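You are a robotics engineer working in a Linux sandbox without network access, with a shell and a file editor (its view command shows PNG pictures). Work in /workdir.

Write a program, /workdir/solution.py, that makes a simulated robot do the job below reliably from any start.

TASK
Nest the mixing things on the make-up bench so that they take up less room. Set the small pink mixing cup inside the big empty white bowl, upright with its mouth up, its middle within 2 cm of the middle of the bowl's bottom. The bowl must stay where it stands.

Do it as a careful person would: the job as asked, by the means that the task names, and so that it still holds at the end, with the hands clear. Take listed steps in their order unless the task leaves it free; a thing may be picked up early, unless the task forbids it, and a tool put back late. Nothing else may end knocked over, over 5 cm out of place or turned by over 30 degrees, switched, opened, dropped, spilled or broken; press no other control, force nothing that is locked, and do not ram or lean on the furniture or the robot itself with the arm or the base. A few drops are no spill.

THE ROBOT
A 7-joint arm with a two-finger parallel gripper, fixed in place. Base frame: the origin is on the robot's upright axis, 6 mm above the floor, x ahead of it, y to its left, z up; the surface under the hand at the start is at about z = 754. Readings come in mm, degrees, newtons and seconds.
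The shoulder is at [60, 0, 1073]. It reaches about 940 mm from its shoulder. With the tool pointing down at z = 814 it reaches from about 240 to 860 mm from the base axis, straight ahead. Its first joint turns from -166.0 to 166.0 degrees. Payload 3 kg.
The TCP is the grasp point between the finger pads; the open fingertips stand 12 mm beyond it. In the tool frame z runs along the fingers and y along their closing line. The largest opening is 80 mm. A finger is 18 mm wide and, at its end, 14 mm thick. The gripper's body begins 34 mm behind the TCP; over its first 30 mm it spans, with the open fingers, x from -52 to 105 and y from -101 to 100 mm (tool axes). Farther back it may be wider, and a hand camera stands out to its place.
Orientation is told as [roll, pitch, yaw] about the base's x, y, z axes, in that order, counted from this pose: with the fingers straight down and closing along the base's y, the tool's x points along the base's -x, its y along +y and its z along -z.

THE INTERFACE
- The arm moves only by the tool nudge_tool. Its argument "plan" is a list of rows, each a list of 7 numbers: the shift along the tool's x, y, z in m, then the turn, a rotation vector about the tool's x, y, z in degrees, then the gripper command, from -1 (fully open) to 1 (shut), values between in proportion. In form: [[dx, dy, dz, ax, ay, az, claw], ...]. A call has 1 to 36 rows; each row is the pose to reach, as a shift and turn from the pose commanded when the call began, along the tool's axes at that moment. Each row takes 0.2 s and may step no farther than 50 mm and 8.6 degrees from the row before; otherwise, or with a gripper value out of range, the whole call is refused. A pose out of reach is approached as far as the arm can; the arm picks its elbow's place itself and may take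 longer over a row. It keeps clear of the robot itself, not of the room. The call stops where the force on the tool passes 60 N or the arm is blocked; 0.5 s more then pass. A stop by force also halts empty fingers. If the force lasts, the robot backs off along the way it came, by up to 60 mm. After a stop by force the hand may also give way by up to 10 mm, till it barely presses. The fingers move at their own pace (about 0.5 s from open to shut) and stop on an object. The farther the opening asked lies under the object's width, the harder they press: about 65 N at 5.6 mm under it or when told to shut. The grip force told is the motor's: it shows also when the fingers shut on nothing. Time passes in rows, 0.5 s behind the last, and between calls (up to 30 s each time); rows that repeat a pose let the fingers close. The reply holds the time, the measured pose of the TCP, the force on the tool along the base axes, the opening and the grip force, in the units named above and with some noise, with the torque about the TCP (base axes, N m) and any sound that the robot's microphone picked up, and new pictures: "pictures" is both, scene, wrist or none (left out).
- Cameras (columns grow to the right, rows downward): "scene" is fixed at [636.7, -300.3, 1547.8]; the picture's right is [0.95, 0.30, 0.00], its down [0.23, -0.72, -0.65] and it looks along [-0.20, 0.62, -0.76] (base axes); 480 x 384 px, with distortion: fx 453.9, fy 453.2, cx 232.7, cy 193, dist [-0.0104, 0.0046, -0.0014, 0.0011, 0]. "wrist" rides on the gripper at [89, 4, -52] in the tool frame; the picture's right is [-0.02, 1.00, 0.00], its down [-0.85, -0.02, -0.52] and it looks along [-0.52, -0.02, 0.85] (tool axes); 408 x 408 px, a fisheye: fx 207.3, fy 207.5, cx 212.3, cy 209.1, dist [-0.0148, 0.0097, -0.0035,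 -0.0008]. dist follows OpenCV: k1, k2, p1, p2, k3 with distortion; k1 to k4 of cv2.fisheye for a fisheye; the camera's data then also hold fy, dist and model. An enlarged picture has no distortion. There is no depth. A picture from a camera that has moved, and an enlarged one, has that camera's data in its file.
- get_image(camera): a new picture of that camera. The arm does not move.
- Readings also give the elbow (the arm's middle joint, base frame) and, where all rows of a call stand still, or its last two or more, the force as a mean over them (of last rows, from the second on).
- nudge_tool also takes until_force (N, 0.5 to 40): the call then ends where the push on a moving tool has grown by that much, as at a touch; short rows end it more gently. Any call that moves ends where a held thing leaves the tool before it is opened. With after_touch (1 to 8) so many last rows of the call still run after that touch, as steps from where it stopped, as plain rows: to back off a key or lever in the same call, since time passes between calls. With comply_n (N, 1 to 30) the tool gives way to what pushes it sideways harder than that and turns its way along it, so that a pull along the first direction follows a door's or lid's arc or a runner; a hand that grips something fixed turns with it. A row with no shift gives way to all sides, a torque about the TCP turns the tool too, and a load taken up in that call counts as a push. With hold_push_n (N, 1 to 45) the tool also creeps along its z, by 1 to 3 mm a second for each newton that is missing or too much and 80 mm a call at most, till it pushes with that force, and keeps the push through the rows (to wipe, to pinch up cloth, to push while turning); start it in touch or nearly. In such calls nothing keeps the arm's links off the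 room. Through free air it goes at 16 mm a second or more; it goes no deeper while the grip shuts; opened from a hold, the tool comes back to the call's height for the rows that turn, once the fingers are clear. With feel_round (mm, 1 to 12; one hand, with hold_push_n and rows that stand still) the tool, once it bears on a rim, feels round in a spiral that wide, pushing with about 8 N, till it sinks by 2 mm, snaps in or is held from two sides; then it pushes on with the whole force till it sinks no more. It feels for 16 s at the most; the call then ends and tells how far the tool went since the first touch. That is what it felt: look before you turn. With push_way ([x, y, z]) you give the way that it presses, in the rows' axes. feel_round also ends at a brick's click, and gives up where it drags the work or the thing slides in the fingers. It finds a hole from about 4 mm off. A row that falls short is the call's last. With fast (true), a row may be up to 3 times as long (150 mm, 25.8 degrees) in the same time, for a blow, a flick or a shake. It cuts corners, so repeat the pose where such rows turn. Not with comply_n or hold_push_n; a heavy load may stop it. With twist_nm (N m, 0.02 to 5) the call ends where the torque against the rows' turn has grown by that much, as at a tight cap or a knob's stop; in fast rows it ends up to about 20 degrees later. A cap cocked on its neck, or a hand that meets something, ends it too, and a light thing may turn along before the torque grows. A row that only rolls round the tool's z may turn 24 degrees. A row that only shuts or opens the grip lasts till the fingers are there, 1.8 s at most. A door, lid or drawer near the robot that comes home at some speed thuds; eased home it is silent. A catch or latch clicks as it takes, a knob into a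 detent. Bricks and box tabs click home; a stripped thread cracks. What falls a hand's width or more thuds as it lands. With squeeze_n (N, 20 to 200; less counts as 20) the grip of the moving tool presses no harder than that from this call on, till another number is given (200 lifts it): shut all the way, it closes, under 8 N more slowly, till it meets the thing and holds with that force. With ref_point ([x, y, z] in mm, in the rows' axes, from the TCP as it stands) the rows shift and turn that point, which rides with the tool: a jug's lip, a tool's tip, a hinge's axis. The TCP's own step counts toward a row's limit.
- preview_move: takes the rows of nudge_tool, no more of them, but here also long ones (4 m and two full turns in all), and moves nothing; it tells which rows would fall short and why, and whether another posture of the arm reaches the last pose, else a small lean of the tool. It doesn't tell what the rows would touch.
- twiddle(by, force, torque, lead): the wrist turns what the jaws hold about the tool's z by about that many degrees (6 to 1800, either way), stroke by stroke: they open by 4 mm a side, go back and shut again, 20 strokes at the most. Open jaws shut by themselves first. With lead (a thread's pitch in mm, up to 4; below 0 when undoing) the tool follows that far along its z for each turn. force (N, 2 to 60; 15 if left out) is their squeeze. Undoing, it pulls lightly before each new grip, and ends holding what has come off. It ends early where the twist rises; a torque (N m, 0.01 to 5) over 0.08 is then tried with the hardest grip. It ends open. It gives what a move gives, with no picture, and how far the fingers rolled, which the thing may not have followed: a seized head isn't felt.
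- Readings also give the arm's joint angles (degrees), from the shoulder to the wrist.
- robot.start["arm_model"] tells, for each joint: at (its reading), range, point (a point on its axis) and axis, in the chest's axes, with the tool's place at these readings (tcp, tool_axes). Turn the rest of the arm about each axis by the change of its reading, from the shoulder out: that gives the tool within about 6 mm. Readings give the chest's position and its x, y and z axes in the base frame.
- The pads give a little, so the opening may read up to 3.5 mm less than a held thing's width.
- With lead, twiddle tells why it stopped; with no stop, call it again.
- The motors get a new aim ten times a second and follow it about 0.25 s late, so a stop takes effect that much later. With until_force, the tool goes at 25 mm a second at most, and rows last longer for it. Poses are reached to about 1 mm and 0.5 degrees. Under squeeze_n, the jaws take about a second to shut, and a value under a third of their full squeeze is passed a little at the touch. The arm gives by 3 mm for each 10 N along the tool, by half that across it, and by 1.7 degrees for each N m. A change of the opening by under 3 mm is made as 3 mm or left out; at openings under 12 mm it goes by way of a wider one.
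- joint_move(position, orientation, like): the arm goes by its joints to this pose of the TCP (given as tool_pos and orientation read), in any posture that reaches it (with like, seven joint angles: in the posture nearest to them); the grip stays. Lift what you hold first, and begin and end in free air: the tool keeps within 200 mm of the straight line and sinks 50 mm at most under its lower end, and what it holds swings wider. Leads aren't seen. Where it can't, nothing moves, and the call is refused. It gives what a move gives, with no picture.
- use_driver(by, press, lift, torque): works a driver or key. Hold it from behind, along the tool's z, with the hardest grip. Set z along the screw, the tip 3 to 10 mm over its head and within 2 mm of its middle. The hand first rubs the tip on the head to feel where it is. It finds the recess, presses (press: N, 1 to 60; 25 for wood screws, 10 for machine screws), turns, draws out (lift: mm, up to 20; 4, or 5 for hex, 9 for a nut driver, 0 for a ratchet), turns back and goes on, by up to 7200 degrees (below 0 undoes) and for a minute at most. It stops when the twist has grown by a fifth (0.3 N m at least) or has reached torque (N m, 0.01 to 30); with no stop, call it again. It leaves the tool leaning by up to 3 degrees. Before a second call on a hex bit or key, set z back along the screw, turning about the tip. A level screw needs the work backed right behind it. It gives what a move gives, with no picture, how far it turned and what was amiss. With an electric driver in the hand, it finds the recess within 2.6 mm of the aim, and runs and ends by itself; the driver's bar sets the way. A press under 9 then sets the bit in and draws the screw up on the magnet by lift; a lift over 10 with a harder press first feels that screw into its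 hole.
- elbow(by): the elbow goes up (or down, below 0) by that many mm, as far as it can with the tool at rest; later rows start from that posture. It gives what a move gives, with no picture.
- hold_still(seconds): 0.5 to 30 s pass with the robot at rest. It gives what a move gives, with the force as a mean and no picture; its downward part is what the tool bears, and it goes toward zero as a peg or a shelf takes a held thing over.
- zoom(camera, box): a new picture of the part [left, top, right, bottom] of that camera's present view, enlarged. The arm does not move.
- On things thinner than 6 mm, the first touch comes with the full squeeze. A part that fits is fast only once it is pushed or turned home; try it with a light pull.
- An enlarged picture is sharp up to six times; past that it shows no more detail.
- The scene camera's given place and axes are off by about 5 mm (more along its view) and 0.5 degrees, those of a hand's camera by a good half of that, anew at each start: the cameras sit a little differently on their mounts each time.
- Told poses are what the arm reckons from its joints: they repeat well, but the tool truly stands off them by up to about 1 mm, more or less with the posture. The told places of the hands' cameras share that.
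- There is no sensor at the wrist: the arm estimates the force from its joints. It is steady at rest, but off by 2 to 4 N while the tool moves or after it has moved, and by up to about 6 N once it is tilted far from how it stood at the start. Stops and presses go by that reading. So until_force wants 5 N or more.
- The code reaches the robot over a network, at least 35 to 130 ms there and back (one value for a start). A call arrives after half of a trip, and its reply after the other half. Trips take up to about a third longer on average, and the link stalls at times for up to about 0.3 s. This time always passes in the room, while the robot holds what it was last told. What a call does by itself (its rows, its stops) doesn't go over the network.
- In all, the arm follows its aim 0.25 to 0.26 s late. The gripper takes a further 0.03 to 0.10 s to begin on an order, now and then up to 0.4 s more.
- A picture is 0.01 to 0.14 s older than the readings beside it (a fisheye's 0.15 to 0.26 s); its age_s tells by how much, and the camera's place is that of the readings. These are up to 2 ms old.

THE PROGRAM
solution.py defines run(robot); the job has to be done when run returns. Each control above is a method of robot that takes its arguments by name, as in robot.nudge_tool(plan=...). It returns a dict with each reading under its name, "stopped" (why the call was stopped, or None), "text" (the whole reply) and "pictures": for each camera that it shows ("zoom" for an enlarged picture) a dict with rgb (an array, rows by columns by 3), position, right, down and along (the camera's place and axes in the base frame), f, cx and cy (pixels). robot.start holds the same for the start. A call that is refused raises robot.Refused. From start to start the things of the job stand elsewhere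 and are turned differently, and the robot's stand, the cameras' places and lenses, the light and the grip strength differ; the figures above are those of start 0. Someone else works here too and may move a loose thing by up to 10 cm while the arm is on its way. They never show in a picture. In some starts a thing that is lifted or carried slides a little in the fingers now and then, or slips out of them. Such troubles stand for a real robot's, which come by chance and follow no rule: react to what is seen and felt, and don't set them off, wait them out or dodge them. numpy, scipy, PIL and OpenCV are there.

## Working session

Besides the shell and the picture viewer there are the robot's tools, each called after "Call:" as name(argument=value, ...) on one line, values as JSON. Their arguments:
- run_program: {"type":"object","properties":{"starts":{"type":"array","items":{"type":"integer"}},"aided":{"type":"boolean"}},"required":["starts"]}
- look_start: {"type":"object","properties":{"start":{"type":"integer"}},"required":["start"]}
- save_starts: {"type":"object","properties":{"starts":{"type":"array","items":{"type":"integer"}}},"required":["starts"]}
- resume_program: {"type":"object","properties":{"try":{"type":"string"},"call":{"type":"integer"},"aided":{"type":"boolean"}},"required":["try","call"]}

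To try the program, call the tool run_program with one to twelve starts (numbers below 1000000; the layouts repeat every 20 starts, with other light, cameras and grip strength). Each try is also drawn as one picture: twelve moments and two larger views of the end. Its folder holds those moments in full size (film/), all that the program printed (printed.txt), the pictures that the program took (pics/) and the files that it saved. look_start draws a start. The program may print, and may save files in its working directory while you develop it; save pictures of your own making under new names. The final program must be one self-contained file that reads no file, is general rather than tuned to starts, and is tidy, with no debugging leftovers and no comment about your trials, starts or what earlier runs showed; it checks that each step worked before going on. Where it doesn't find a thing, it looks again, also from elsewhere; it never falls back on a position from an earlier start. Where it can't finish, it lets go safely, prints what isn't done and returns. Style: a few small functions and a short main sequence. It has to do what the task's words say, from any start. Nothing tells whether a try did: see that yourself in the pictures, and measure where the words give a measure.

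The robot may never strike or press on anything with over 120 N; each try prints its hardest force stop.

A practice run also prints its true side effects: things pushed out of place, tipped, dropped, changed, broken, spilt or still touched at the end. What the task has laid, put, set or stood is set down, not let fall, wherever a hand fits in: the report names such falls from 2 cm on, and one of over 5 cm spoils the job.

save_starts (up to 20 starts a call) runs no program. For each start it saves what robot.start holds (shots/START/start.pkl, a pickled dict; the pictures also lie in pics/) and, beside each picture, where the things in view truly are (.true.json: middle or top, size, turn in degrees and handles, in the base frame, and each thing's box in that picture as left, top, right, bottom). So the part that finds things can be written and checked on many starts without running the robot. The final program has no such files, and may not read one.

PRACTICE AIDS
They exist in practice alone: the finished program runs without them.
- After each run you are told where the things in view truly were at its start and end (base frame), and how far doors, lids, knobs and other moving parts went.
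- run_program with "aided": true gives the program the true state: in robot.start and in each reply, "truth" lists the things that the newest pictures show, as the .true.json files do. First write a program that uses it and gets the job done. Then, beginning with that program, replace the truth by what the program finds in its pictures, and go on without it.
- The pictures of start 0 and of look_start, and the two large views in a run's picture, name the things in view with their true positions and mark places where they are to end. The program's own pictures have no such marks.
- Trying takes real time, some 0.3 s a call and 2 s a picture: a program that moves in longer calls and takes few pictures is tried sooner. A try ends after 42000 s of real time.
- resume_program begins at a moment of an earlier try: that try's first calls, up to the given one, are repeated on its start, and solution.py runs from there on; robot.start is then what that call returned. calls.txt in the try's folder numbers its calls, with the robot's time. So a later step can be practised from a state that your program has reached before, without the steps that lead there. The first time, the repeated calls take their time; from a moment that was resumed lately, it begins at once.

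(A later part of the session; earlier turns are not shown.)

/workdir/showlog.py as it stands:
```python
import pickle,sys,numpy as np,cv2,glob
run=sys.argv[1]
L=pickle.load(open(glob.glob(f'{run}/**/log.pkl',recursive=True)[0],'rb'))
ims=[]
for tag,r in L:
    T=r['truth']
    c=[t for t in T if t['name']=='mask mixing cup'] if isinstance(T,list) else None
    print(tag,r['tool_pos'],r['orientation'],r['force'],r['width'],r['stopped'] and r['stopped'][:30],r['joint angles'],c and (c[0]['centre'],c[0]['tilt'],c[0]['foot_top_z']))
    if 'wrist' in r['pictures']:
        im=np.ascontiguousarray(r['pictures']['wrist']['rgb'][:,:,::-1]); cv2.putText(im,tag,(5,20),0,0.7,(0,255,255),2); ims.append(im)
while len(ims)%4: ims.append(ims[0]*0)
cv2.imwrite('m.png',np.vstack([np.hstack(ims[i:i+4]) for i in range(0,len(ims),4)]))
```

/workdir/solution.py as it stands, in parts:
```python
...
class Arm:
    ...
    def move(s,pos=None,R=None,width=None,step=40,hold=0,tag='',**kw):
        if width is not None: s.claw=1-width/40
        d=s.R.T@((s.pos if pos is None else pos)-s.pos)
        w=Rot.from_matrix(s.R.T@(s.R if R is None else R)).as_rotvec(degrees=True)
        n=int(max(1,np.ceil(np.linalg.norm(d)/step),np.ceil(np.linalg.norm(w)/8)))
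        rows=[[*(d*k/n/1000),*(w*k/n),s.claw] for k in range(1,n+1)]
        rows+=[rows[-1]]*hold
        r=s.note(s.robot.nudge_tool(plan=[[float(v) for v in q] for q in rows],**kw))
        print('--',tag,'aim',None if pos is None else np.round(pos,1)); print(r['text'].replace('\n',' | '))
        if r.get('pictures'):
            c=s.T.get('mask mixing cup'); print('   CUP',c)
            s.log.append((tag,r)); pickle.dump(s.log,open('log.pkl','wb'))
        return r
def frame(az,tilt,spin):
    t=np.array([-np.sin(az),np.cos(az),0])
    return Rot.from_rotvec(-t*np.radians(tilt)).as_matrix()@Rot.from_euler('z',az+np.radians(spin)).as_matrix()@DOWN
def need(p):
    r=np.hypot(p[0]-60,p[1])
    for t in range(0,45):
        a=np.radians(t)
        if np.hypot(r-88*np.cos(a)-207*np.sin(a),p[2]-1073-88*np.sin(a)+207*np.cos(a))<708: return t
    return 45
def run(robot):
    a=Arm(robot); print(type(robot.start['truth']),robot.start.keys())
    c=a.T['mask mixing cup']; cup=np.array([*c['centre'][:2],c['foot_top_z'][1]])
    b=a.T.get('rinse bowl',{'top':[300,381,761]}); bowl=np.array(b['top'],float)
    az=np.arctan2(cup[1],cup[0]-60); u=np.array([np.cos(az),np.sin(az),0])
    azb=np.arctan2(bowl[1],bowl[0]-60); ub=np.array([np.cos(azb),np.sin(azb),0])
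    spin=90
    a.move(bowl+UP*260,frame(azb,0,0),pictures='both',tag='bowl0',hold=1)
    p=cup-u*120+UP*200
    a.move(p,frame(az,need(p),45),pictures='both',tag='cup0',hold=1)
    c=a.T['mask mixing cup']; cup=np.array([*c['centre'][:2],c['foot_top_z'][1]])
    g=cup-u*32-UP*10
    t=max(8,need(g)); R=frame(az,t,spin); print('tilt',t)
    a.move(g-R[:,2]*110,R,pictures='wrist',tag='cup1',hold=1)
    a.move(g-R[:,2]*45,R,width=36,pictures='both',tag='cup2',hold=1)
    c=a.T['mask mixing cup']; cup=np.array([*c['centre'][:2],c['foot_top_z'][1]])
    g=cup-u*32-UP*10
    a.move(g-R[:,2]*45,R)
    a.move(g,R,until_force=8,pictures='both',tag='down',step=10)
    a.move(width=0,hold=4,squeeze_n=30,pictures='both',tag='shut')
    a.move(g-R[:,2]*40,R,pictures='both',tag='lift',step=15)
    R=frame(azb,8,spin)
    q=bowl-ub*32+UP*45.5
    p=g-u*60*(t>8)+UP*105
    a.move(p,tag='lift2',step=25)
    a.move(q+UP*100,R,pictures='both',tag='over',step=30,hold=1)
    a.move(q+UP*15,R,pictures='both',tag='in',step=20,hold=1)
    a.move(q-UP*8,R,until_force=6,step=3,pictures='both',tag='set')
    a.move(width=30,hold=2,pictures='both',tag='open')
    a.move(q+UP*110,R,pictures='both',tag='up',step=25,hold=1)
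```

View /workdir/m.png

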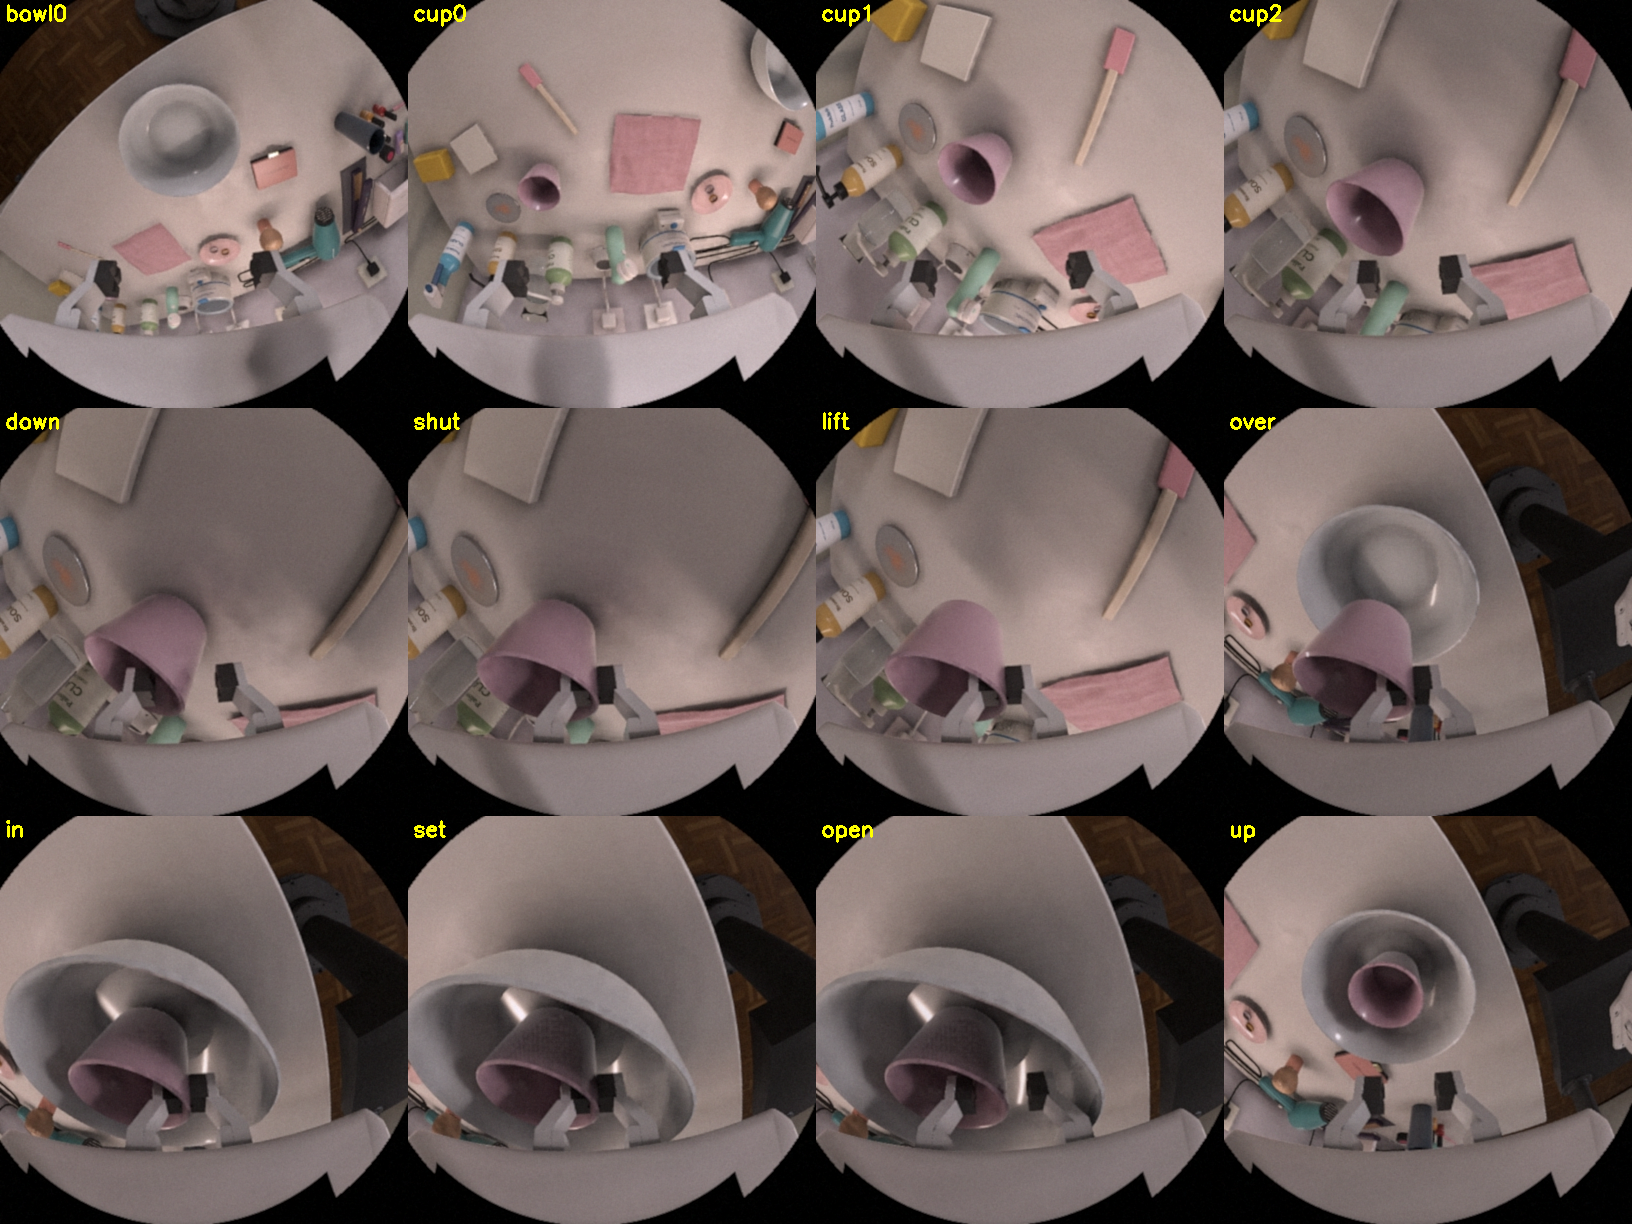

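View /workdir/runs/004_start8/film.png

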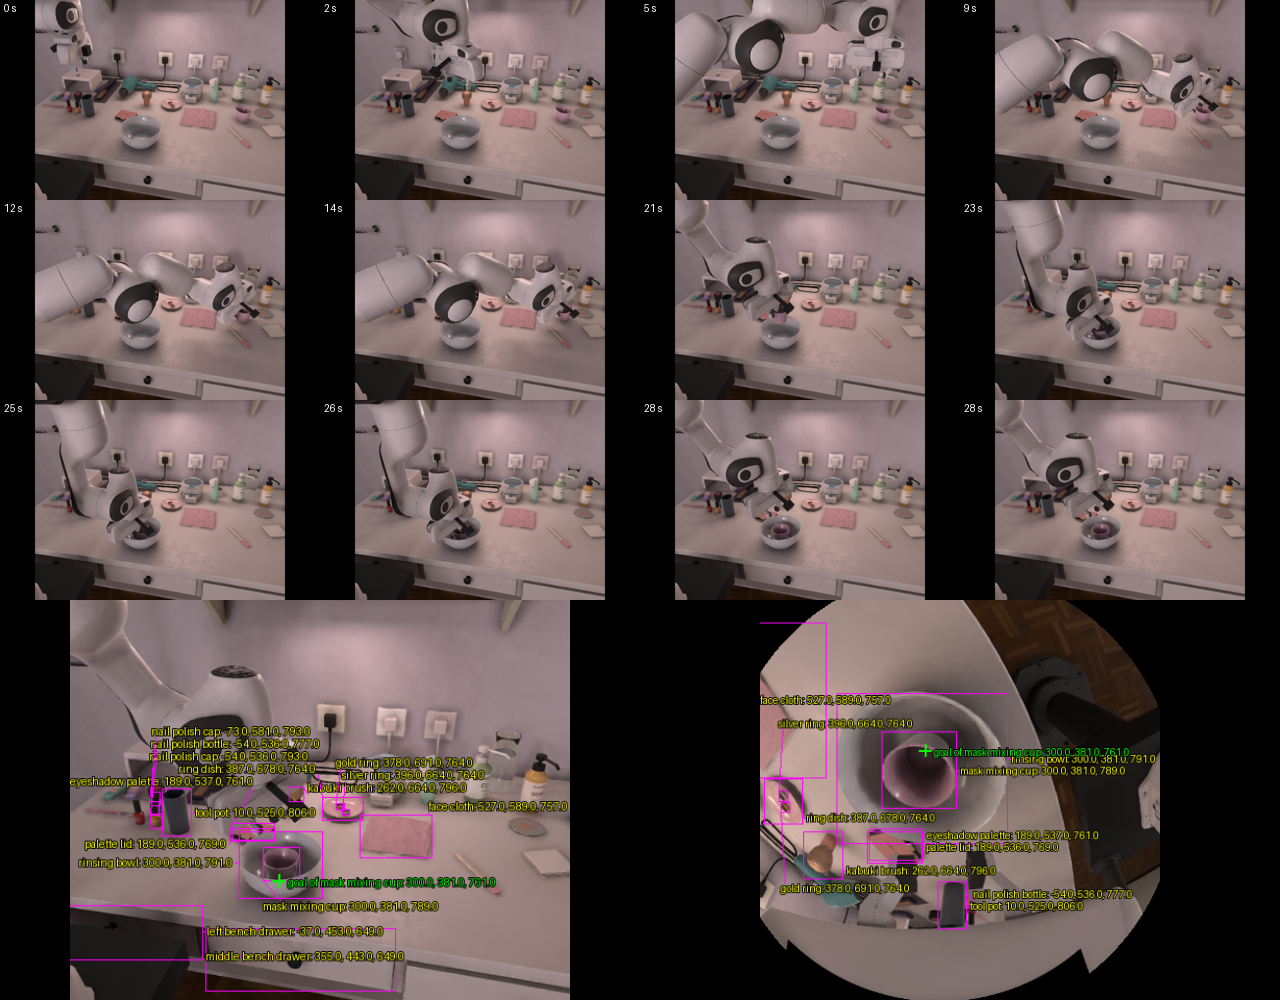

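```bash
cd /workdir; python3 - <<'E'
s=open('solution.py').read()
s=s.replace("""        print('--',tag,'aim',None if pos is None else np.round(pos,1)); print(r['text'].replace('\\n',' | '))
""","""        if r['stopped'] and tag!='set': print(tag,r['time'],r['stopped'],r['width'],r['text'][-200:])
""")
s=s.replace("c=s.T.get('mask mixing cup'); print('   CUP',c)","c=s.T.get('mask mixing cup'); print(tag,[int(v) for v in c['centre']],c['tilt'],end='; ')")
s=s.replace("; print(type(robot.start['truth']),robot.start.keys())","")
s=s.replace("max(8,need(g))","max(10,need(g))").replace("frame(azb,8,spin)","frame(azb,10,spin)").replace("(t>8)","(t>10)")
open('solution.py','w').write(s)
E
```

```text
(no output)
```

Call:
run_program(starts=[1,2,3,4,5,6,9,20], aided=true)

```text
start 1: the program ran to its end; ended at 26 s after 14 calls; force stops 0; side effects: none; picture: runs/005_start1/film.png
truly, at the start (base frame, mm): mask mixing cup middle [778.0, 384.0, 795.0], turned -95.0 degrees; rinse bowl top [392.0, 420.0, 772.0], turned -83.0 degrees; rinsing bowl middle [392.0, 420.0, 802.0], turned -83.0 degrees
truly, at the end (base frame, mm): mask mixing cup middle [393.0, 420.0, 800.0], turned -72.0 degrees; rinse bowl top [392.0, 420.0, 772.0], turned -83.0 degrees; rinsing bowl middle [392.0, 420.0, 802.0], turned -83.0 degrees; silver ring middle [369.0, 682.0, 775.0], turned -86.0 degrees; face cloth middle [508.0, 660.0, 768.0], its own corners [[434.0, 582.0, 768.0], [582.0, 587.0, 768.0], [580.0, 735.0, 768.0], [432.0, 729.0, 769.0]], 100% lying open; ring dish middle [368.0, 698.0, 775.0], turned -86.0 degrees; gold ring middle [367.0, 714.0, 775.0], turned -86.0 degrees; palette lid middle [92.0, 634.0, 780.0], turned to -0.0 degrees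 (shut 0.0, open 115.0); eyeshadow palette middle [92.0, 634.0, 772.0], turned -36.0 degrees; mask spatula middle [672.0, 633.0, 770.0], turned 4.0 degrees; jewellery bath button middle [448.0, 795.0, 805.0], slid to -0.0 (shut 0.0, open 2.0); tool pot middle [-1.0, 585.0, 817.0], turned -9.0 degrees; face brush head middle [530.0, 808.0, 881.0], turned to 0.0 degrees (shut 0.0, open 360.0)
truly, parts that move: face brush head turns from 0 (shut) to 360 (open) degrees: 0 at the start, 0 to 0 on the way, 0 at the end; palette lid turns from 0 (shut) to 115 (open) degrees: -0 at the start, -0 to -0 on the way, -0 at the end; right bench drawer slides from 0 (shut) to 280 (open) mm: 51.7 at the start, 51.7 to 51.7 on the way, 51.7 at the end; middle bench drawer slides from 0 (shut) to 280 (open) mm: 0 at the start, 0 to 0 on the way, 0 at the end; jewellery bath button slides from 0 (shut) to 2 (open) mm: -0 at the start, -0 to -0 on the way, -0 at the end; face brush button slides from 0 (shut) to 2 (open) mm: -0 at the start, -0 to -0 on the way, -0 at the end
bowl0 [778, 384, 795] 0; cup0 [778, 384, 795] 0; tilt 10
cup1 [778, 384, 795] 0; cup2 [778, 384, 795] 0; down [778, 384, 795] 0; shut [778, 384, 795] 0; lift [771, 380, 833] 0; over [392, 418, 897] 0; in [393, 420, 814] 0; set [393, 420, 800] 0; open [393, 420, 800] 0; up [393, 420, 800] 0;

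start 2: the program ran to its end; ended at 25 s after 14 calls; force stops 0; side effects: none; picture: runs/005_start2/film.png
truly, at the start (base frame, mm): mask mixing cup middle [597.0, 358.0, 780.0], turned 91.0 degrees; rinse bowl top [329.0, 322.0, 757.0], turned -22.0 degrees; rinsing bowl middle [329.0, 322.0, 787.0], turned -22.0 degrees; kabuki brush middle [299.0, 561.0, 792.0], turned -41.0 degrees; face cloth middle [529.0, 551.0, 753.0], its own corners [[445.0, 484.0, 753.0], [591.0, 468.0, 753.0], [611.0, 614.0, 753.0], [464.0, 630.0, 754.0]], 100% lying open; middle bench drawer middle [347.0, 385.0, 645.0], slid to 29.8 (shut 0.0, open 280.0); face brush head middle [666.0, 612.0, 866.0], turned to 0.0 degrees (shut 0.0, open 360.0); palette lid middle [174.0, 505.0, 765.0], turned to -0.0 degrees (shut 0.0, open 115.0); eyeshadow palette middle [173.0, 505.0, 757.0], turned 62.0 degrees; silver ring middle [367.0, 630.0, 760.0], turned -129.0 degrees; ring dish middle [377.0, 643.0, 760.0], turned -129.0 degrees; gold ring middle [387.0, 655.0, 760.0], turned -129.0 degrees
truly, at the end (base frame, mm): mask mixing cup middle [328.0, 321.0, 785.0], turned 107.0 degrees; rinse bowl top [327.0, 321.0, 757.0], turned -22.0 degrees; rinsing bowl middle [327.0, 321.0, 787.0], turned -22.0 degrees; middle bench drawer middle [347.0, 385.0, 645.0], slid to 29.8 (shut 0.0, open 280.0); palette lid middle [174.0, 505.0, 765.0], turned to -0.0 degrees (shut 0.0, open 115.0); kabuki brush middle [299.0, 561.0, 792.0], turned -41.0 degrees; eyeshadow palette middle [173.0, 505.0, 757.0], turned 62.0 degrees; tool pot middle [46.0, 522.0, 802.0], turned 2.0 degrees; silver ring middle [367.0, 630.0, 760.0], turned -129.0 degrees; face cloth middle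 [529.0, 551.0, 753.0], its own corners [[445.0, 484.0, 753.0], [591.0, 468.0, 753.0], [611.0, 614.0, 753.0], [464.0, 630.0, 754.0]], 100% lying open; ring dish middle [377.0, 643.0, 760.0], turned -129.0 degrees; gold ring middle [387.0, 655.0, 760.0], turned -129.0 degrees; nail polish cap middle [-20.0, 493.0, 792.0], turned -53.0 degrees; nail polish bottle middle [-20.0, 493.0, 775.0], turned -53.0 degrees
truly, parts that move: middle bench drawer slides from 0 (shut) to 280 (open) mm: 29.8 at the start, 29.8 to 29.8 on the way, 29.8 at the end; face brush head turns from 0 (shut) to 360 (open) degrees: 0 at the start, 0 to 0 on the way, 0 at the end; palette lid turns from 0 (shut) to 115 (open) degrees: -0 at the start, -0 to -0 on the way, -0 at the end; right bench drawer slides from 0 (shut) to 280 (open) mm: 31.5 at the start, 31.5 to 31.5 on the way, 31.5 at the end; face brush button slides from 0 (shut) to 2 (open) mm: -0 at the start, -0 to -0 on the way, -0 at the end; jewellery bath button slides from 0 (shut) to 2 (open) mm: -0 at the start, -0 to -0 on the way, -0 at the end
bowl0 [597, 358, 780] 0; cup0 [597, 358, 780] 0; tilt 10
cup1 [597, 358, 780] 0; cup2 [597, 358, 780] 0; down [597, 358, 780] 0; shut [597, 358, 780] 0; lift [592, 354, 818] 0; over [329, 323, 884] 0; in [330, 322, 800] 0; set [329, 322, 785] 0; open [328, 321, 785] 0; up [328, 321, 785] 0;

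start 3: the program ran to its end; ended at 28 s after 14 calls; force stops 0; side effects: none; picture: runs/005_start3/film.png
truly, at the start (base frame, mm): mask mixing cup middle [569.0, 512.0, 790.0], turned -41.0 degrees; rinse bowl top [299.0, 440.0, 767.0], turned 33.0 degrees
truly, at the end (base frame, mm): mask mixing cup middle [299.0, 440.0, 795.0], turned -27.0 degrees; rinse bowl top [299.0, 440.0, 767.0], turned 33.0 degrees; rinsing bowl middle [299.0, 440.0, 798.0], turned 33.0 degrees; palette lid middle [100.0, 577.0, 775.0], turned to -0.0 degrees (shut 0.0, open 115.0); eyeshadow palette middle [100.0, 578.0, 767.0], turned 0.0 degrees; silver ring middle [336.0, 676.0, 770.0], turned -47.0 degrees; ring dish middle [325.0, 688.0, 770.0], turned -47.0 degrees; kabuki brush middle [200.0, 703.0, 802.0], turned -90.0 degrees; gold ring middle [314.0, 699.0, 770.0], turned -47.0 degrees; tool pot middle [-4.0, 585.0, 812.0], turned -22.0 degrees; face cloth middle [472.0, 705.0, 763.0], its own corners [[402.0, 624.0, 763.0], [549.0, 636.0, 764.0], [541.0, 783.0, 763.0], [393.0, 771.0, 764.0]], 100% lying open; nail polish cap middle [-87.0, 524.0, 799.0], turned 51.0 degrees; nail polish bottle middle [-87.0, 524.0, 784.0], turned 51.0 degrees; left bench drawer middle [-63.0, 451.0, 656.0], slid to 44.2 (shut 0.0, open 280.0)
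truly, parts that move: palette lid turns from 0 (shut) to 115 (open) degrees: -0 at the start, -0 to -0 on the way, -0 at the end; middle bench drawer slides from 0 (shut) to 280 (open) mm: 0 at the start, 0 to 0 on the way, 0 at the end; face brush head turns from 0 (shut) to 360 (open) degrees: 0 at the start, 0 to 0 on the way, 0 at the end; mask pump slides from 0 (shut) to 11 (open) mm: -0 at the start, -0 to -0 on the way, -0 at the end; face brush button slides from 0 (shut) to 2 (open) mm: -0 at the start, -0 to -0 on the way, -0 at the end; right bench drawer slides from 0 (shut) to 280 (open) mm: -0 at the start, -0 to -0 on the way, -0 at the end; left bench drawer slides from 0 (shut) to 280 (open) mm: 44.2 at the start, 44.2 to 44.2 on the way, 44.2 at the end; jewellery bath button slides from 0 (shut) to 2 (open) mm: -0 at the start, -0 to -0 on the way, -0 at the end
bowl0 [569, 512, 790] 0; cup0 [569, 512, 790] 0; tilt 10
cup1 [569, 512, 790] 0; cup2 [606, 470, 790] 0; down [606, 470, 790] 0; shut [607, 470, 790] 0; lift [600, 465, 829] 0; over [299, 440, 894] 1; in [298, 439, 809] 1; set [299, 440, 796] 1; open [299, 440, 795] 0; up [299, 440, 795] 0;

start 4: the program ran to its end; ended at 28 s after 14 calls; force stops 0; side effects: none; picture: runs/005_start4/film.png
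truly, at the start (base frame, mm): mask mixing cup middle [770.0, 442.0, 787.0], turned -102.0 degrees; rinse bowl top [240.0, 444.0, 764.0], turned -25.0 degrees; rinsing bowl middle [240.0, 444.0, 795.0], turned -25.0 degrees; kabuki brush middle [247.0, 657.0, 799.0], turned -47.0 degrees; face cloth middle [491.0, 655.0, 760.0], its own corners [[411.0, 583.0, 760.0], [558.0, 576.0, 761.0], [568.0, 723.0, 760.0], [421.0, 730.0, 761.0]], 100% lying open; palette lid middle [141.0, 589.0, 772.0], turned to -0.0 degrees (shut 0.0, open 115.0); eyeshadow palette middle [141.0, 589.0, 764.0], turned -29.0 degrees; silver ring middle [347.0, 705.0, 767.0], turned -62.0 degrees; ring dish middle [339.0, 719.0, 767.0], turned -62.0 degrees; face brush head middle [523.0, 762.0, 873.0], turned to 0.0 degrees (shut 0.0, open 360.0); gold ring middle [331.0, 733.0, 767.0], turned -62.0 degrees; jewellery bath button middle [441.0, 794.0, 798.0], slid to -0.0 (shut 0.0, open 2.0); electric face brush middle [534.0, 780.0, 826.0], turned -30.0 degrees
truly, at the end (base frame, mm): mask mixing cup middle [240.0, 444.0, 792.0], turned -63.0 degrees; rinse bowl top [240.0, 444.0, 764.0], turned -25.0 degrees; rinsing bowl middle [240.0, 444.0, 795.0], turned -25.0 degrees; palette lid middle [141.0, 589.0, 772.0], turned to -0.0 degrees (shut 0.0, open 115.0); eyeshadow palette middle [141.0, 589.0, 764.0], turned -29.0 degrees; kabuki brush middle [247.0, 657.0, 799.0], turned -47.0 degrees; silver ring middle [347.0, 705.0, 767.0], turned -62.0 degrees; ring dish middle [339.0, 719.0, 767.0], turned -62.0 degrees; tool pot middle [-38.0, 631.0, 809.0], turned -1.0 degrees; gold ring middle [331.0, 733.0, 767.0], turned -62.0 degrees; nail polish cap middle [-89.0, 597.0,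 798.0], turned 1.0 degrees; face cloth middle [491.0, 655.0, 760.0], its own corners [[411.0, 583.0, 760.0], [558.0, 576.0, 761.0], [568.0, 723.0, 760.0], [421.0, 730.0, 761.0]], 100% lying open; nail polish bottle middle [-89.0, 597.0, 782.0], turned 1.0 degrees; nail polish cap middle [-109.0, 642.0, 798.0], turned 14.0 degrees; nail polish cap middle [-135.0, 600.0, 798.0], turned -13.0 degrees; nail polish bottle middle [-109.0, 642.0, 782.0], turned 14.0 degrees
truly, parts that move: palette lid turns from 0 (shut) to 115 (open) degrees: -0 at the start, -0 to -0 on the way, -0 at the end; face brush head turns from 0 (shut) to 360 (open) degrees: 0 at the start, 0 to 0 on the way, 0 at the end; jewellery bath button slides from 0 (shut) to 2 (open) mm: -0 at the start, -0 to -0 on the way, -0 at the end; glass cleaner trigger turns from 0 (shut) to 22 (open) degrees: -0 at the start, -0 to -0 on the way, -0 at the end; mask pump slides from 0 (shut) to 11 (open) mm: -0 at the start, -0 to -0 on the way, -0 at the end
bowl0 [770, 442, 787] 0; cup0 [770, 442, 787] 0; tilt 10
cup1 [770, 442, 787] 0; cup2 [770, 442, 787] 0; down [770, 442, 787] 0; shut [769, 443, 787] 1; lift [764, 438, 827] 1; over [240, 443, 892] 1; in [240, 444, 806] 1; set [240, 445, 792] 1; open [240, 444, 792] 0; up [240, 444, 792] 0;

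start 5: the program ran to its end; ended at 30 s after 14 calls; force stops 0; side effects: none; picture: runs/005_start5/film.png
truly, at the start (base frame, mm): mask mixing cup middle [578.0, 518.0, 786.0], turned -104.0 degrees; rinse bowl top [42.0, 627.0, 763.0], turned -1.0 degrees; rinsing bowl middle [42.0, 627.0, 794.0], turned -1.0 degrees
truly, at the end (base frame, mm): mask mixing cup middle [43.0, 628.0, 791.0], turned -58.0 degrees; rinse bowl top [42.0, 627.0, 763.0], turned -1.0 degrees; rinsing bowl middle [42.0, 627.0, 794.0], turned -1.0 degrees; palette lid middle [95.0, 797.0, 771.0], turned to -0.0 degrees (shut 0.0, open 115.0); eyeshadow palette middle [96.0, 797.0, 763.0], turned -9.0 degrees; middle bench drawer middle [167.0, 574.0, 652.0], slid to 40.6 (shut 0.0, open 280.0); kabuki brush middle [238.0, 799.0, 798.0], turned -112.0 degrees; tool pot middle [51.0, 926.0, 808.0], turned -16.0 degrees; nail polish cap middle [-20.0, 955.0, 798.0], turned 28.0 degrees; silver ring middle [357.0, 750.0, 766.0], turned -88.0 degrees; nail polish cap middle [-116.0, 931.0, 798.0], turned -25.0 degrees; ring dish middle [357.0, 766.0, 766.0], turned -88.0 degrees; nail polish bottle middle [-20.0, 955.0, 781.0], turned 28.0 degrees; left bench drawer middle [-135.0, 824.0, 652.0], slid to 53.7 (shut 0.0, open 280.0); gold ring middle [356.0, 782.0, 766.0], turned -88.0 degrees; nail polish bottle middle [-116.0, 931.0, 781.0], turned -25.0 degrees
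truly, parts that move: palette lid turns from 0 (shut) to 115 (open) degrees: -0 at the start, -0 to -0 on the way, -0 at the end; middle bench drawer slides from 0 (shut) to 280 (open) mm: 40.6 at the start, 40.6 to 40.6 on the way, 40.6 at the end; glass cleaner trigger turns from 0 (shut) to 22 (open) degrees: -0 at the start, -0 to -0 on the way, -0 at the end; face brush head turns from 0 (shut) to 360 (open) degrees: 0 at the start, 0 to 0 on the way, 0 at the end; mask pump slides from 0 (shut) to 11 (open) mm: -0 at the start, -0 to -0 on the way, -0 at the end; soap pump slides from 0 (shut) to 11 (open) mm: -0 at the start, -0 to -0 on the way, -0 at the end; jewellery bath lid turns from 0 (shut) to 100 (open) degrees: -0 at the start, -0 to -0 on the way, -0 at the end; jewellery bath button slides from 0 (shut) to 2 (open) mm: -0 at the start, -0 to -0 on the way, -0 at the end
bowl0 [578, 518, 786] 0; cup0 [578, 518, 786] 0; tilt 10
cup1 [578, 518, 786] 0; cup2 [578, 518, 786] 0; down [578, 518, 786] 0; shut [578, 517, 786] 0; lift [573, 513, 825] 0; over [41, 625, 888] 0; in [43, 626, 806] 0; set [43, 628, 791] 0; open [43, 628, 791] 0; up [43, 628, 791] 0;

start 6: the program ran to its end; ended at 26 s after 14 calls; force stops 0; side effects: none; picture: runs/005_start6/film.png
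truly, at the start (base frame, mm): mask mixing cup middle [767.0, 317.0, 782.0], turned -25.0 degrees; rinse bowl top [473.0, 396.0, 760.0], turned 90.0 degrees
truly, at the end (base frame, mm): mask mixing cup middle [474.0, 396.0, 787.0], turned -6.0 degrees; rinse bowl top [473.0, 396.0, 760.0], turned 90.0 degrees; rinsing bowl middle [473.0, 396.0, 790.0], turned 90.0 degrees; silver ring middle [449.0, 647.0, 762.0], turned -110.0 degrees; ring dish middle [455.0, 662.0, 762.0], turned -110.0 degrees; face cloth middle [593.0, 636.0, 755.0], its own corners [[510.0, 568.0, 756.0], [656.0, 553.0, 756.0], [675.0, 699.0, 755.0], [528.0, 714.0, 756.0]], 100% lying open; gold ring middle [460.0, 677.0, 762.0], turned -110.0 degrees; palette lid middle [211.0, 585.0, 767.0], turned to -0.0 degrees (shut 0.0, open 115.0); kabuki brush middle [328.0, 685.0, 794.0], turned -101.0 degrees; eyeshadow palette middle [210.0, 586.0, 759.0], turned 54.0 degrees; mask spatula middle [773.0, 596.0, 758.0], turned 3.0 degrees
truly, parts that move: palette lid turns from 0 (shut) to 115 (open) degrees: -0 at the start, -0 to -0 on the way, -0 at the end; mask pump slides from 0 (shut) to 11 (open) mm: -0 at the start, -0 to -0 on the way, -0 at the end; right bench drawer slides from 0 (shut) to 280 (open) mm: 0 at the start, 0 to 0 on the way, 0 at the end; middle bench drawer slides from 0 (shut) to 280 (open) mm: 0 at the start, 0 to 0 on the way, 0 at the end; jewellery bath button slides from 0 (shut) to 2 (open) mm: -0 at the start, -0 to -0 on the way, -0 at the end
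bowl0 [767, 317, 782] 0; cup0 [767, 317, 782] 0; tilt 10
cup1 [767, 317, 782] 0; cup2 [767, 317, 782] 0; down [767, 317, 782] 0; shut [767, 316, 783] 1; lift [761, 314, 821] 1; over [473, 397, 888] 0; in [474, 397, 802] 1; set [474, 396, 788] 1; open [474, 396, 787] 0; up [474, 396, 787] 0;

start 9: the program ran to its end; ended at 26 s after 14 calls; force stops 0; side effects: none; picture: runs/005_start9/film.png
truly, at the start (base frame, mm): mask mixing cup middle [476.0, 410.0, 791.0], turned 41.0 degrees; rinse bowl top [243.0, 466.0, 768.0], turned -135.0 degrees; rinsing bowl middle [243.0, 466.0, 798.0], turned -135.0 degrees; middle bench drawer middle [324.0, 548.0, 656.0], slid to 0.0 (shut 0.0, open 280.0)
truly, at the end (base frame, mm): mask mixing cup middle [243.0, 467.0, 796.0], turned 66.0 degrees; rinse bowl top [243.0, 466.0, 768.0], turned -135.0 degrees; rinsing bowl middle [243.0, 466.0, 798.0], turned -135.0 degrees; palette lid middle [150.0, 644.0, 776.0], turned to -0.0 degrees (shut 0.0, open 115.0); eyeshadow palette middle [149.0, 644.0, 767.0], turned 74.0 degrees; silver ring middle [327.0, 682.0, 770.0], turned -97.0 degrees; ring dish middle [329.0, 698.0, 771.0], turned -97.0 degrees; tool pot middle [-2.0, 639.0, 813.0], turned -51.0 degrees; gold ring middle [331.0, 714.0, 770.0], turned -97.0 degrees; nail polish cap middle [-55.0, 595.0, 803.0], turned 31.0 degrees; nail polish bottle middle [-55.0, 595.0, 786.0], turned 31.0 degrees; kabuki brush middle [214.0, 791.0, 802.0], turned -65.0 degrees; nail polish cap middle [-123.0, 553.0, 803.0], turned -39.0 degrees; left bench drawer middle [-63.0, 476.0, 656.0], slid to 34.8 (shut 0.0, open 280.0); nail polish bottle middle [-123.0, 553.0, 786.0], turned -39.0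 degrees; face cloth middle [477.0, 714.0, 764.0], its own corners [[406.0, 633.0, 764.0], [553.0, 643.0, 764.0], [547.0, 790.0, 764.0], [399.0, 780.0, 765.0]], 100% lying open
truly, parts that move: middle bench drawer slides from 0 (shut) to 280 (open) mm: 0 at the start, 0 to 0 on the way, 0 at the end; palette lid turns from 0 (shut) to 115 (open) degrees: -0 at the start, -0 to -0 on the way, -0 at the end; right bench drawer slides from 0 (shut) to 280 (open) mm: -0 at the start, -0 to -0 on the way, -0 at the end; face brush head turns from 0 (shut) to 360 (open) degrees: 0 at the start, 0 to 0 on the way, 0 at the end; face brush button slides from 0 (shut) to 2 (open) mm: -0 at the start, -0 to -0 on the way, -0 at the end; left bench drawer slides from 0 (shut) to 280 (open) mm: 34.8 at the start, 34.8 to 34.8 on the way, 34.8 at the end; jewellery bath button slides from 0 (shut) to 2 (open) mm: -0 at the start, -0 to -0 on the way, -0 at the end
bowl0 [476, 410, 791] 0; cup0 [476, 410, 791] 0; tilt 10
cup1 [476, 410, 791] 0; cup2 [476, 410, 791] 0; down [476, 410, 791] 0; shut [477, 411, 791] 0; lift [470, 406, 831] 1; over [242, 467, 896] 1; in [243, 465, 810] 1; set [243, 467, 796] 0; open [243, 467, 796] 0; up [243, 467, 796] 0;

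start 20: the program ran to its end; ended at 28 s after 14 calls; force stops 0; side effects: none; picture: runs/005_start20/film.png
truly, at the start (base frame, mm): mask mixing cup middle [745.0, 113.0, 782.0], turned -161.0 degrees; rinse bowl top [340.0, 368.0, 759.0], turned 162.0 degrees; rinsing bowl middle [340.0, 368.0, 789.0], turned 162.0 degrees; mask spatula middle [651.0, 275.0, 757.0], turned -92.0 degrees
truly, at the end (base frame, mm): mask mixing cup middle [340.0, 369.0, 787.0], turned -115.0 degrees; rinse bowl top [340.0, 368.0, 759.0], turned 162.0 degrees; rinsing bowl middle [340.0, 368.0, 789.0], turned 162.0 degrees; face cloth middle [604.0, 460.0, 755.0], its own corners [[496.0, 468.0, 755.0], [594.0, 357.0, 755.0], [707.0, 452.0, 755.0], [609.0, 563.0, 756.0]], 100% lying open; silver ring middle [522.0, 582.0, 761.0], turned -145.0 degrees; palette lid middle [369.0, 658.0, 767.0], turned to -0.0 degrees (shut 0.0, open 115.0); eyeshadow palette middle [370.0, 659.0, 758.0], turned -35.0 degrees; ring dish middle [535.0, 591.0, 762.0], turned -145.0 degrees; mask spatula middle [651.0, 275.0, 757.0], turned -92.0 degrees; gold ring middle [548.0, 600.0, 761.0], turned -145.0 degrees; kabuki brush middle [444.0, 715.0, 793.0], turned -116.0 degrees; face brush head middle [725.0, 427.0, 868.0], turned to 0.0 degrees (shut 0.0, open 360.0); jewellery bath button middle [669.0, 592.0, 792.0], slid to -0.0 (shut 0.0, open 2.0); electric face brush middle [745.0, 434.0, 821.0], turned -69.0 degrees
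truly, parts that move: palette lid turns from 0 (shut) to 115 (open) degrees: -0 at the start, -0 to -0 on the way, -0 at the end; face brush head turns from 0 (shut) to 360 (open) degrees: 0 at the start, 0 to 0 on the way, 0 at the end; glass cleaner trigger turns from 0 (shut) to 22 (open) degrees: -0 at the start, -0 to -0 on the way, -0 at the end; soap pump slides from 0 (shut) to 11 (open) mm: -0 at the start, -0 to -0 on the way, -0 at the end; mask pump slides from 0 (shut) to 11 (open) mm: -0 at the start, -0 to -0 on the way, -0 at the end; jewellery bath button slides from 0 (shut) to 2 (open) mm: -0 at the start, -0 to -0 on the way, -0 at the end
bowl0 [745, 113, 782] 0; cup0 [745, 113, 782] 0; tilt 10
cup1 [745, 113, 782] 0; cup2 [745, 113, 782] 0; down [745, 113, 782] 0; shut [745, 113, 782] 0; lift [737, 112, 820] 0; over [341, 369, 888] 1; in [339, 367, 801] 1; set [340, 369, 787] 1; open [340, 369, 787] 0; up [340, 369, 787] 0;
```

```bash
cd /workdir; python3 showlog.py runs/005_start2 | tail -5; cat > inhand.py <<'E'
import pickle,sys,numpy as np,glob
from scipy.spatial.transform import Rotation as Rot
for f in sorted(glob.glob('runs/00[45]*/log.pkl')):
    out=[]
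    for tag,r in pickle.load(open(f,'rb')):
        if tag in('shut','lift','over','in'):
            c=[t for t in r['truth'] if t['name']=='mask mixing cup'][0]
            R=Rot.from_euler('xyz',r['orientation'],degrees=True).as_matrix()@np.diag([-1,1,-1])
            out.append(str(np.round(R.T@(np.array(c['centre'])-r['tool_pos'])).astype(int))+' w%.1f'%r['width'])
    print(f,*out)
E
python3 inhand.py; ls runs/005_start2/film; python3 - <<'E'
import cv2,numpy as np
a=cv2.imread('/workdir/runs/005_start2/pics/012_scene.png')[130:370,70:310]
b=cv2.imread('/workdir/runs/005_start2/pics/012_wrist.png')
cv2.imwrite('/workdir/m.png',np.hstack([cv2.resize(a,(720,720),interpolation=cv2.INTER_CUBIC),cv2.resize(b,(720,720),interpolation=cv2.INTER_CUBIC)]))
E
```

```text
over [308.3, 298.6, 902.1] [-9.7, 0.1, 139.9] [-1.2, 1.2, -0.2] 4.7 None [46.1, -10.7, 4.8, 164.3, 2.1, 16.7, -91.1] ([329.0, 323.0, 884.0], 0, [856.0, 912.0])
in [309.0, 297.9, 817.6] [-10.2, 0.0, 139.9] [-2.7, 0.2, 0.3] 4.7 None [47.8, 8.3, 0.4, 163.2, -7.9, -1.7, -83.9] ([330.0, 322.0, 800.0], 0, [772.0, 828.0])
set [307.9, 297.2, 803.1] [-10.1, 0.0, 140.4] [-1.9, 0.0, 3.5] 4.7 stopped in row 7: the force on [49.6, 11.8, -1.5, 162.6, -8.6, -4.6, -83.7] ([329.0, 322.0, 785.0], 0, [757.0, 813.0])
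open [308.0, 297.3, 803.2] [-10.1, 0.0, 140.4] [-1.7, 0.2, 1.5] 30.4 None [49.5, 11.8, -1.5, 162.6, -8.6, -4.5, -83.7] ([328.0, 321.0, 785.0], 0, [757.0, 813.0])
up [308.9, 297.2, 912.3] [-10.2, 0.0, 140.0] [-1.7, 1.4, -0.6] 30.4 None [41.7, -13.1, 9.9, 164.6, 6.4, 18.3, -94.4] ([328.0, 321.0, 785.0], 0, [757.0, 813.0])
runs/004_start0/log.pkl [  0 -28  23] w3.6 [  0 -29  23] w3.6 [  0 -29  23] w3.6 [  0 -29  23] w3.6
runs/004_start7/log.pkl [  1 -28  24] w4.2 [  1 -29  23] w4.1 [  1 -29  23] w4.1 [  1 -28  23] w4.1
runs/004_start8/log.pkl [  1 -29  25] w4.5 [  1 -28  25] w4.5 [  1 -28  24] w4.5 [  0 -28  24] w4.5
runs/005_start1/log.pkl [  0 -28  24] w4.4 [  0 -28  24] w4.4 [  1 -28  24] w4.4 [  0 -28  24] w4.4
runs/005_start2/log.pkl [  0 -29  23] w4.7 [  0 -29  24] w4.7 [  0 -28  23] w4.7 [  1 -28  23] w4.7
runs/005_start20/log.pkl [  0 -29  22] w3.8 [ -1 -29  23] w3.8 [  0 -28  23] w3.5 [  0 -28  23] w3.5
runs/005_start3/log.pkl [ -1 -29  23] w4.0 [ -1 -28  23] w4.0 [  0 -28  23] w3.8 [ -1 -28  24] w3.8
runs/005_start4/log.pkl [  0 -28  23] w4.6 [  0 -29  22] w4.6 [  0 -29  23] w4.6 [  0 -28  23] w4.6
runs/005_start5/log.pkl [  0 -28  23] w4.5 [  0 -29  23] w4.5 [  0 -29  23] w4.5 [  0 -28  23] w4.5
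runs/005_start6/log.pkl [  0 -28  23] w4.5 [  0 -29  23] w4.5 [ -1 -29  23] w4.5 [  0 -29  23] w4.5
runs/005_start9/log.pkl [  0 -29  22] w4.6 [ -1 -29  22] w4.6 [ -1 -28  23] w4.6 [ -1 -28  23] w4.6
00_0s.png
01_2s.png
02_4s.png
03_7s.png
04_10s.png
05_14s.png
06_18s.png
07_20s.png
08_22s.png
09_24s.png
10_25s.png
11_25s.png
```

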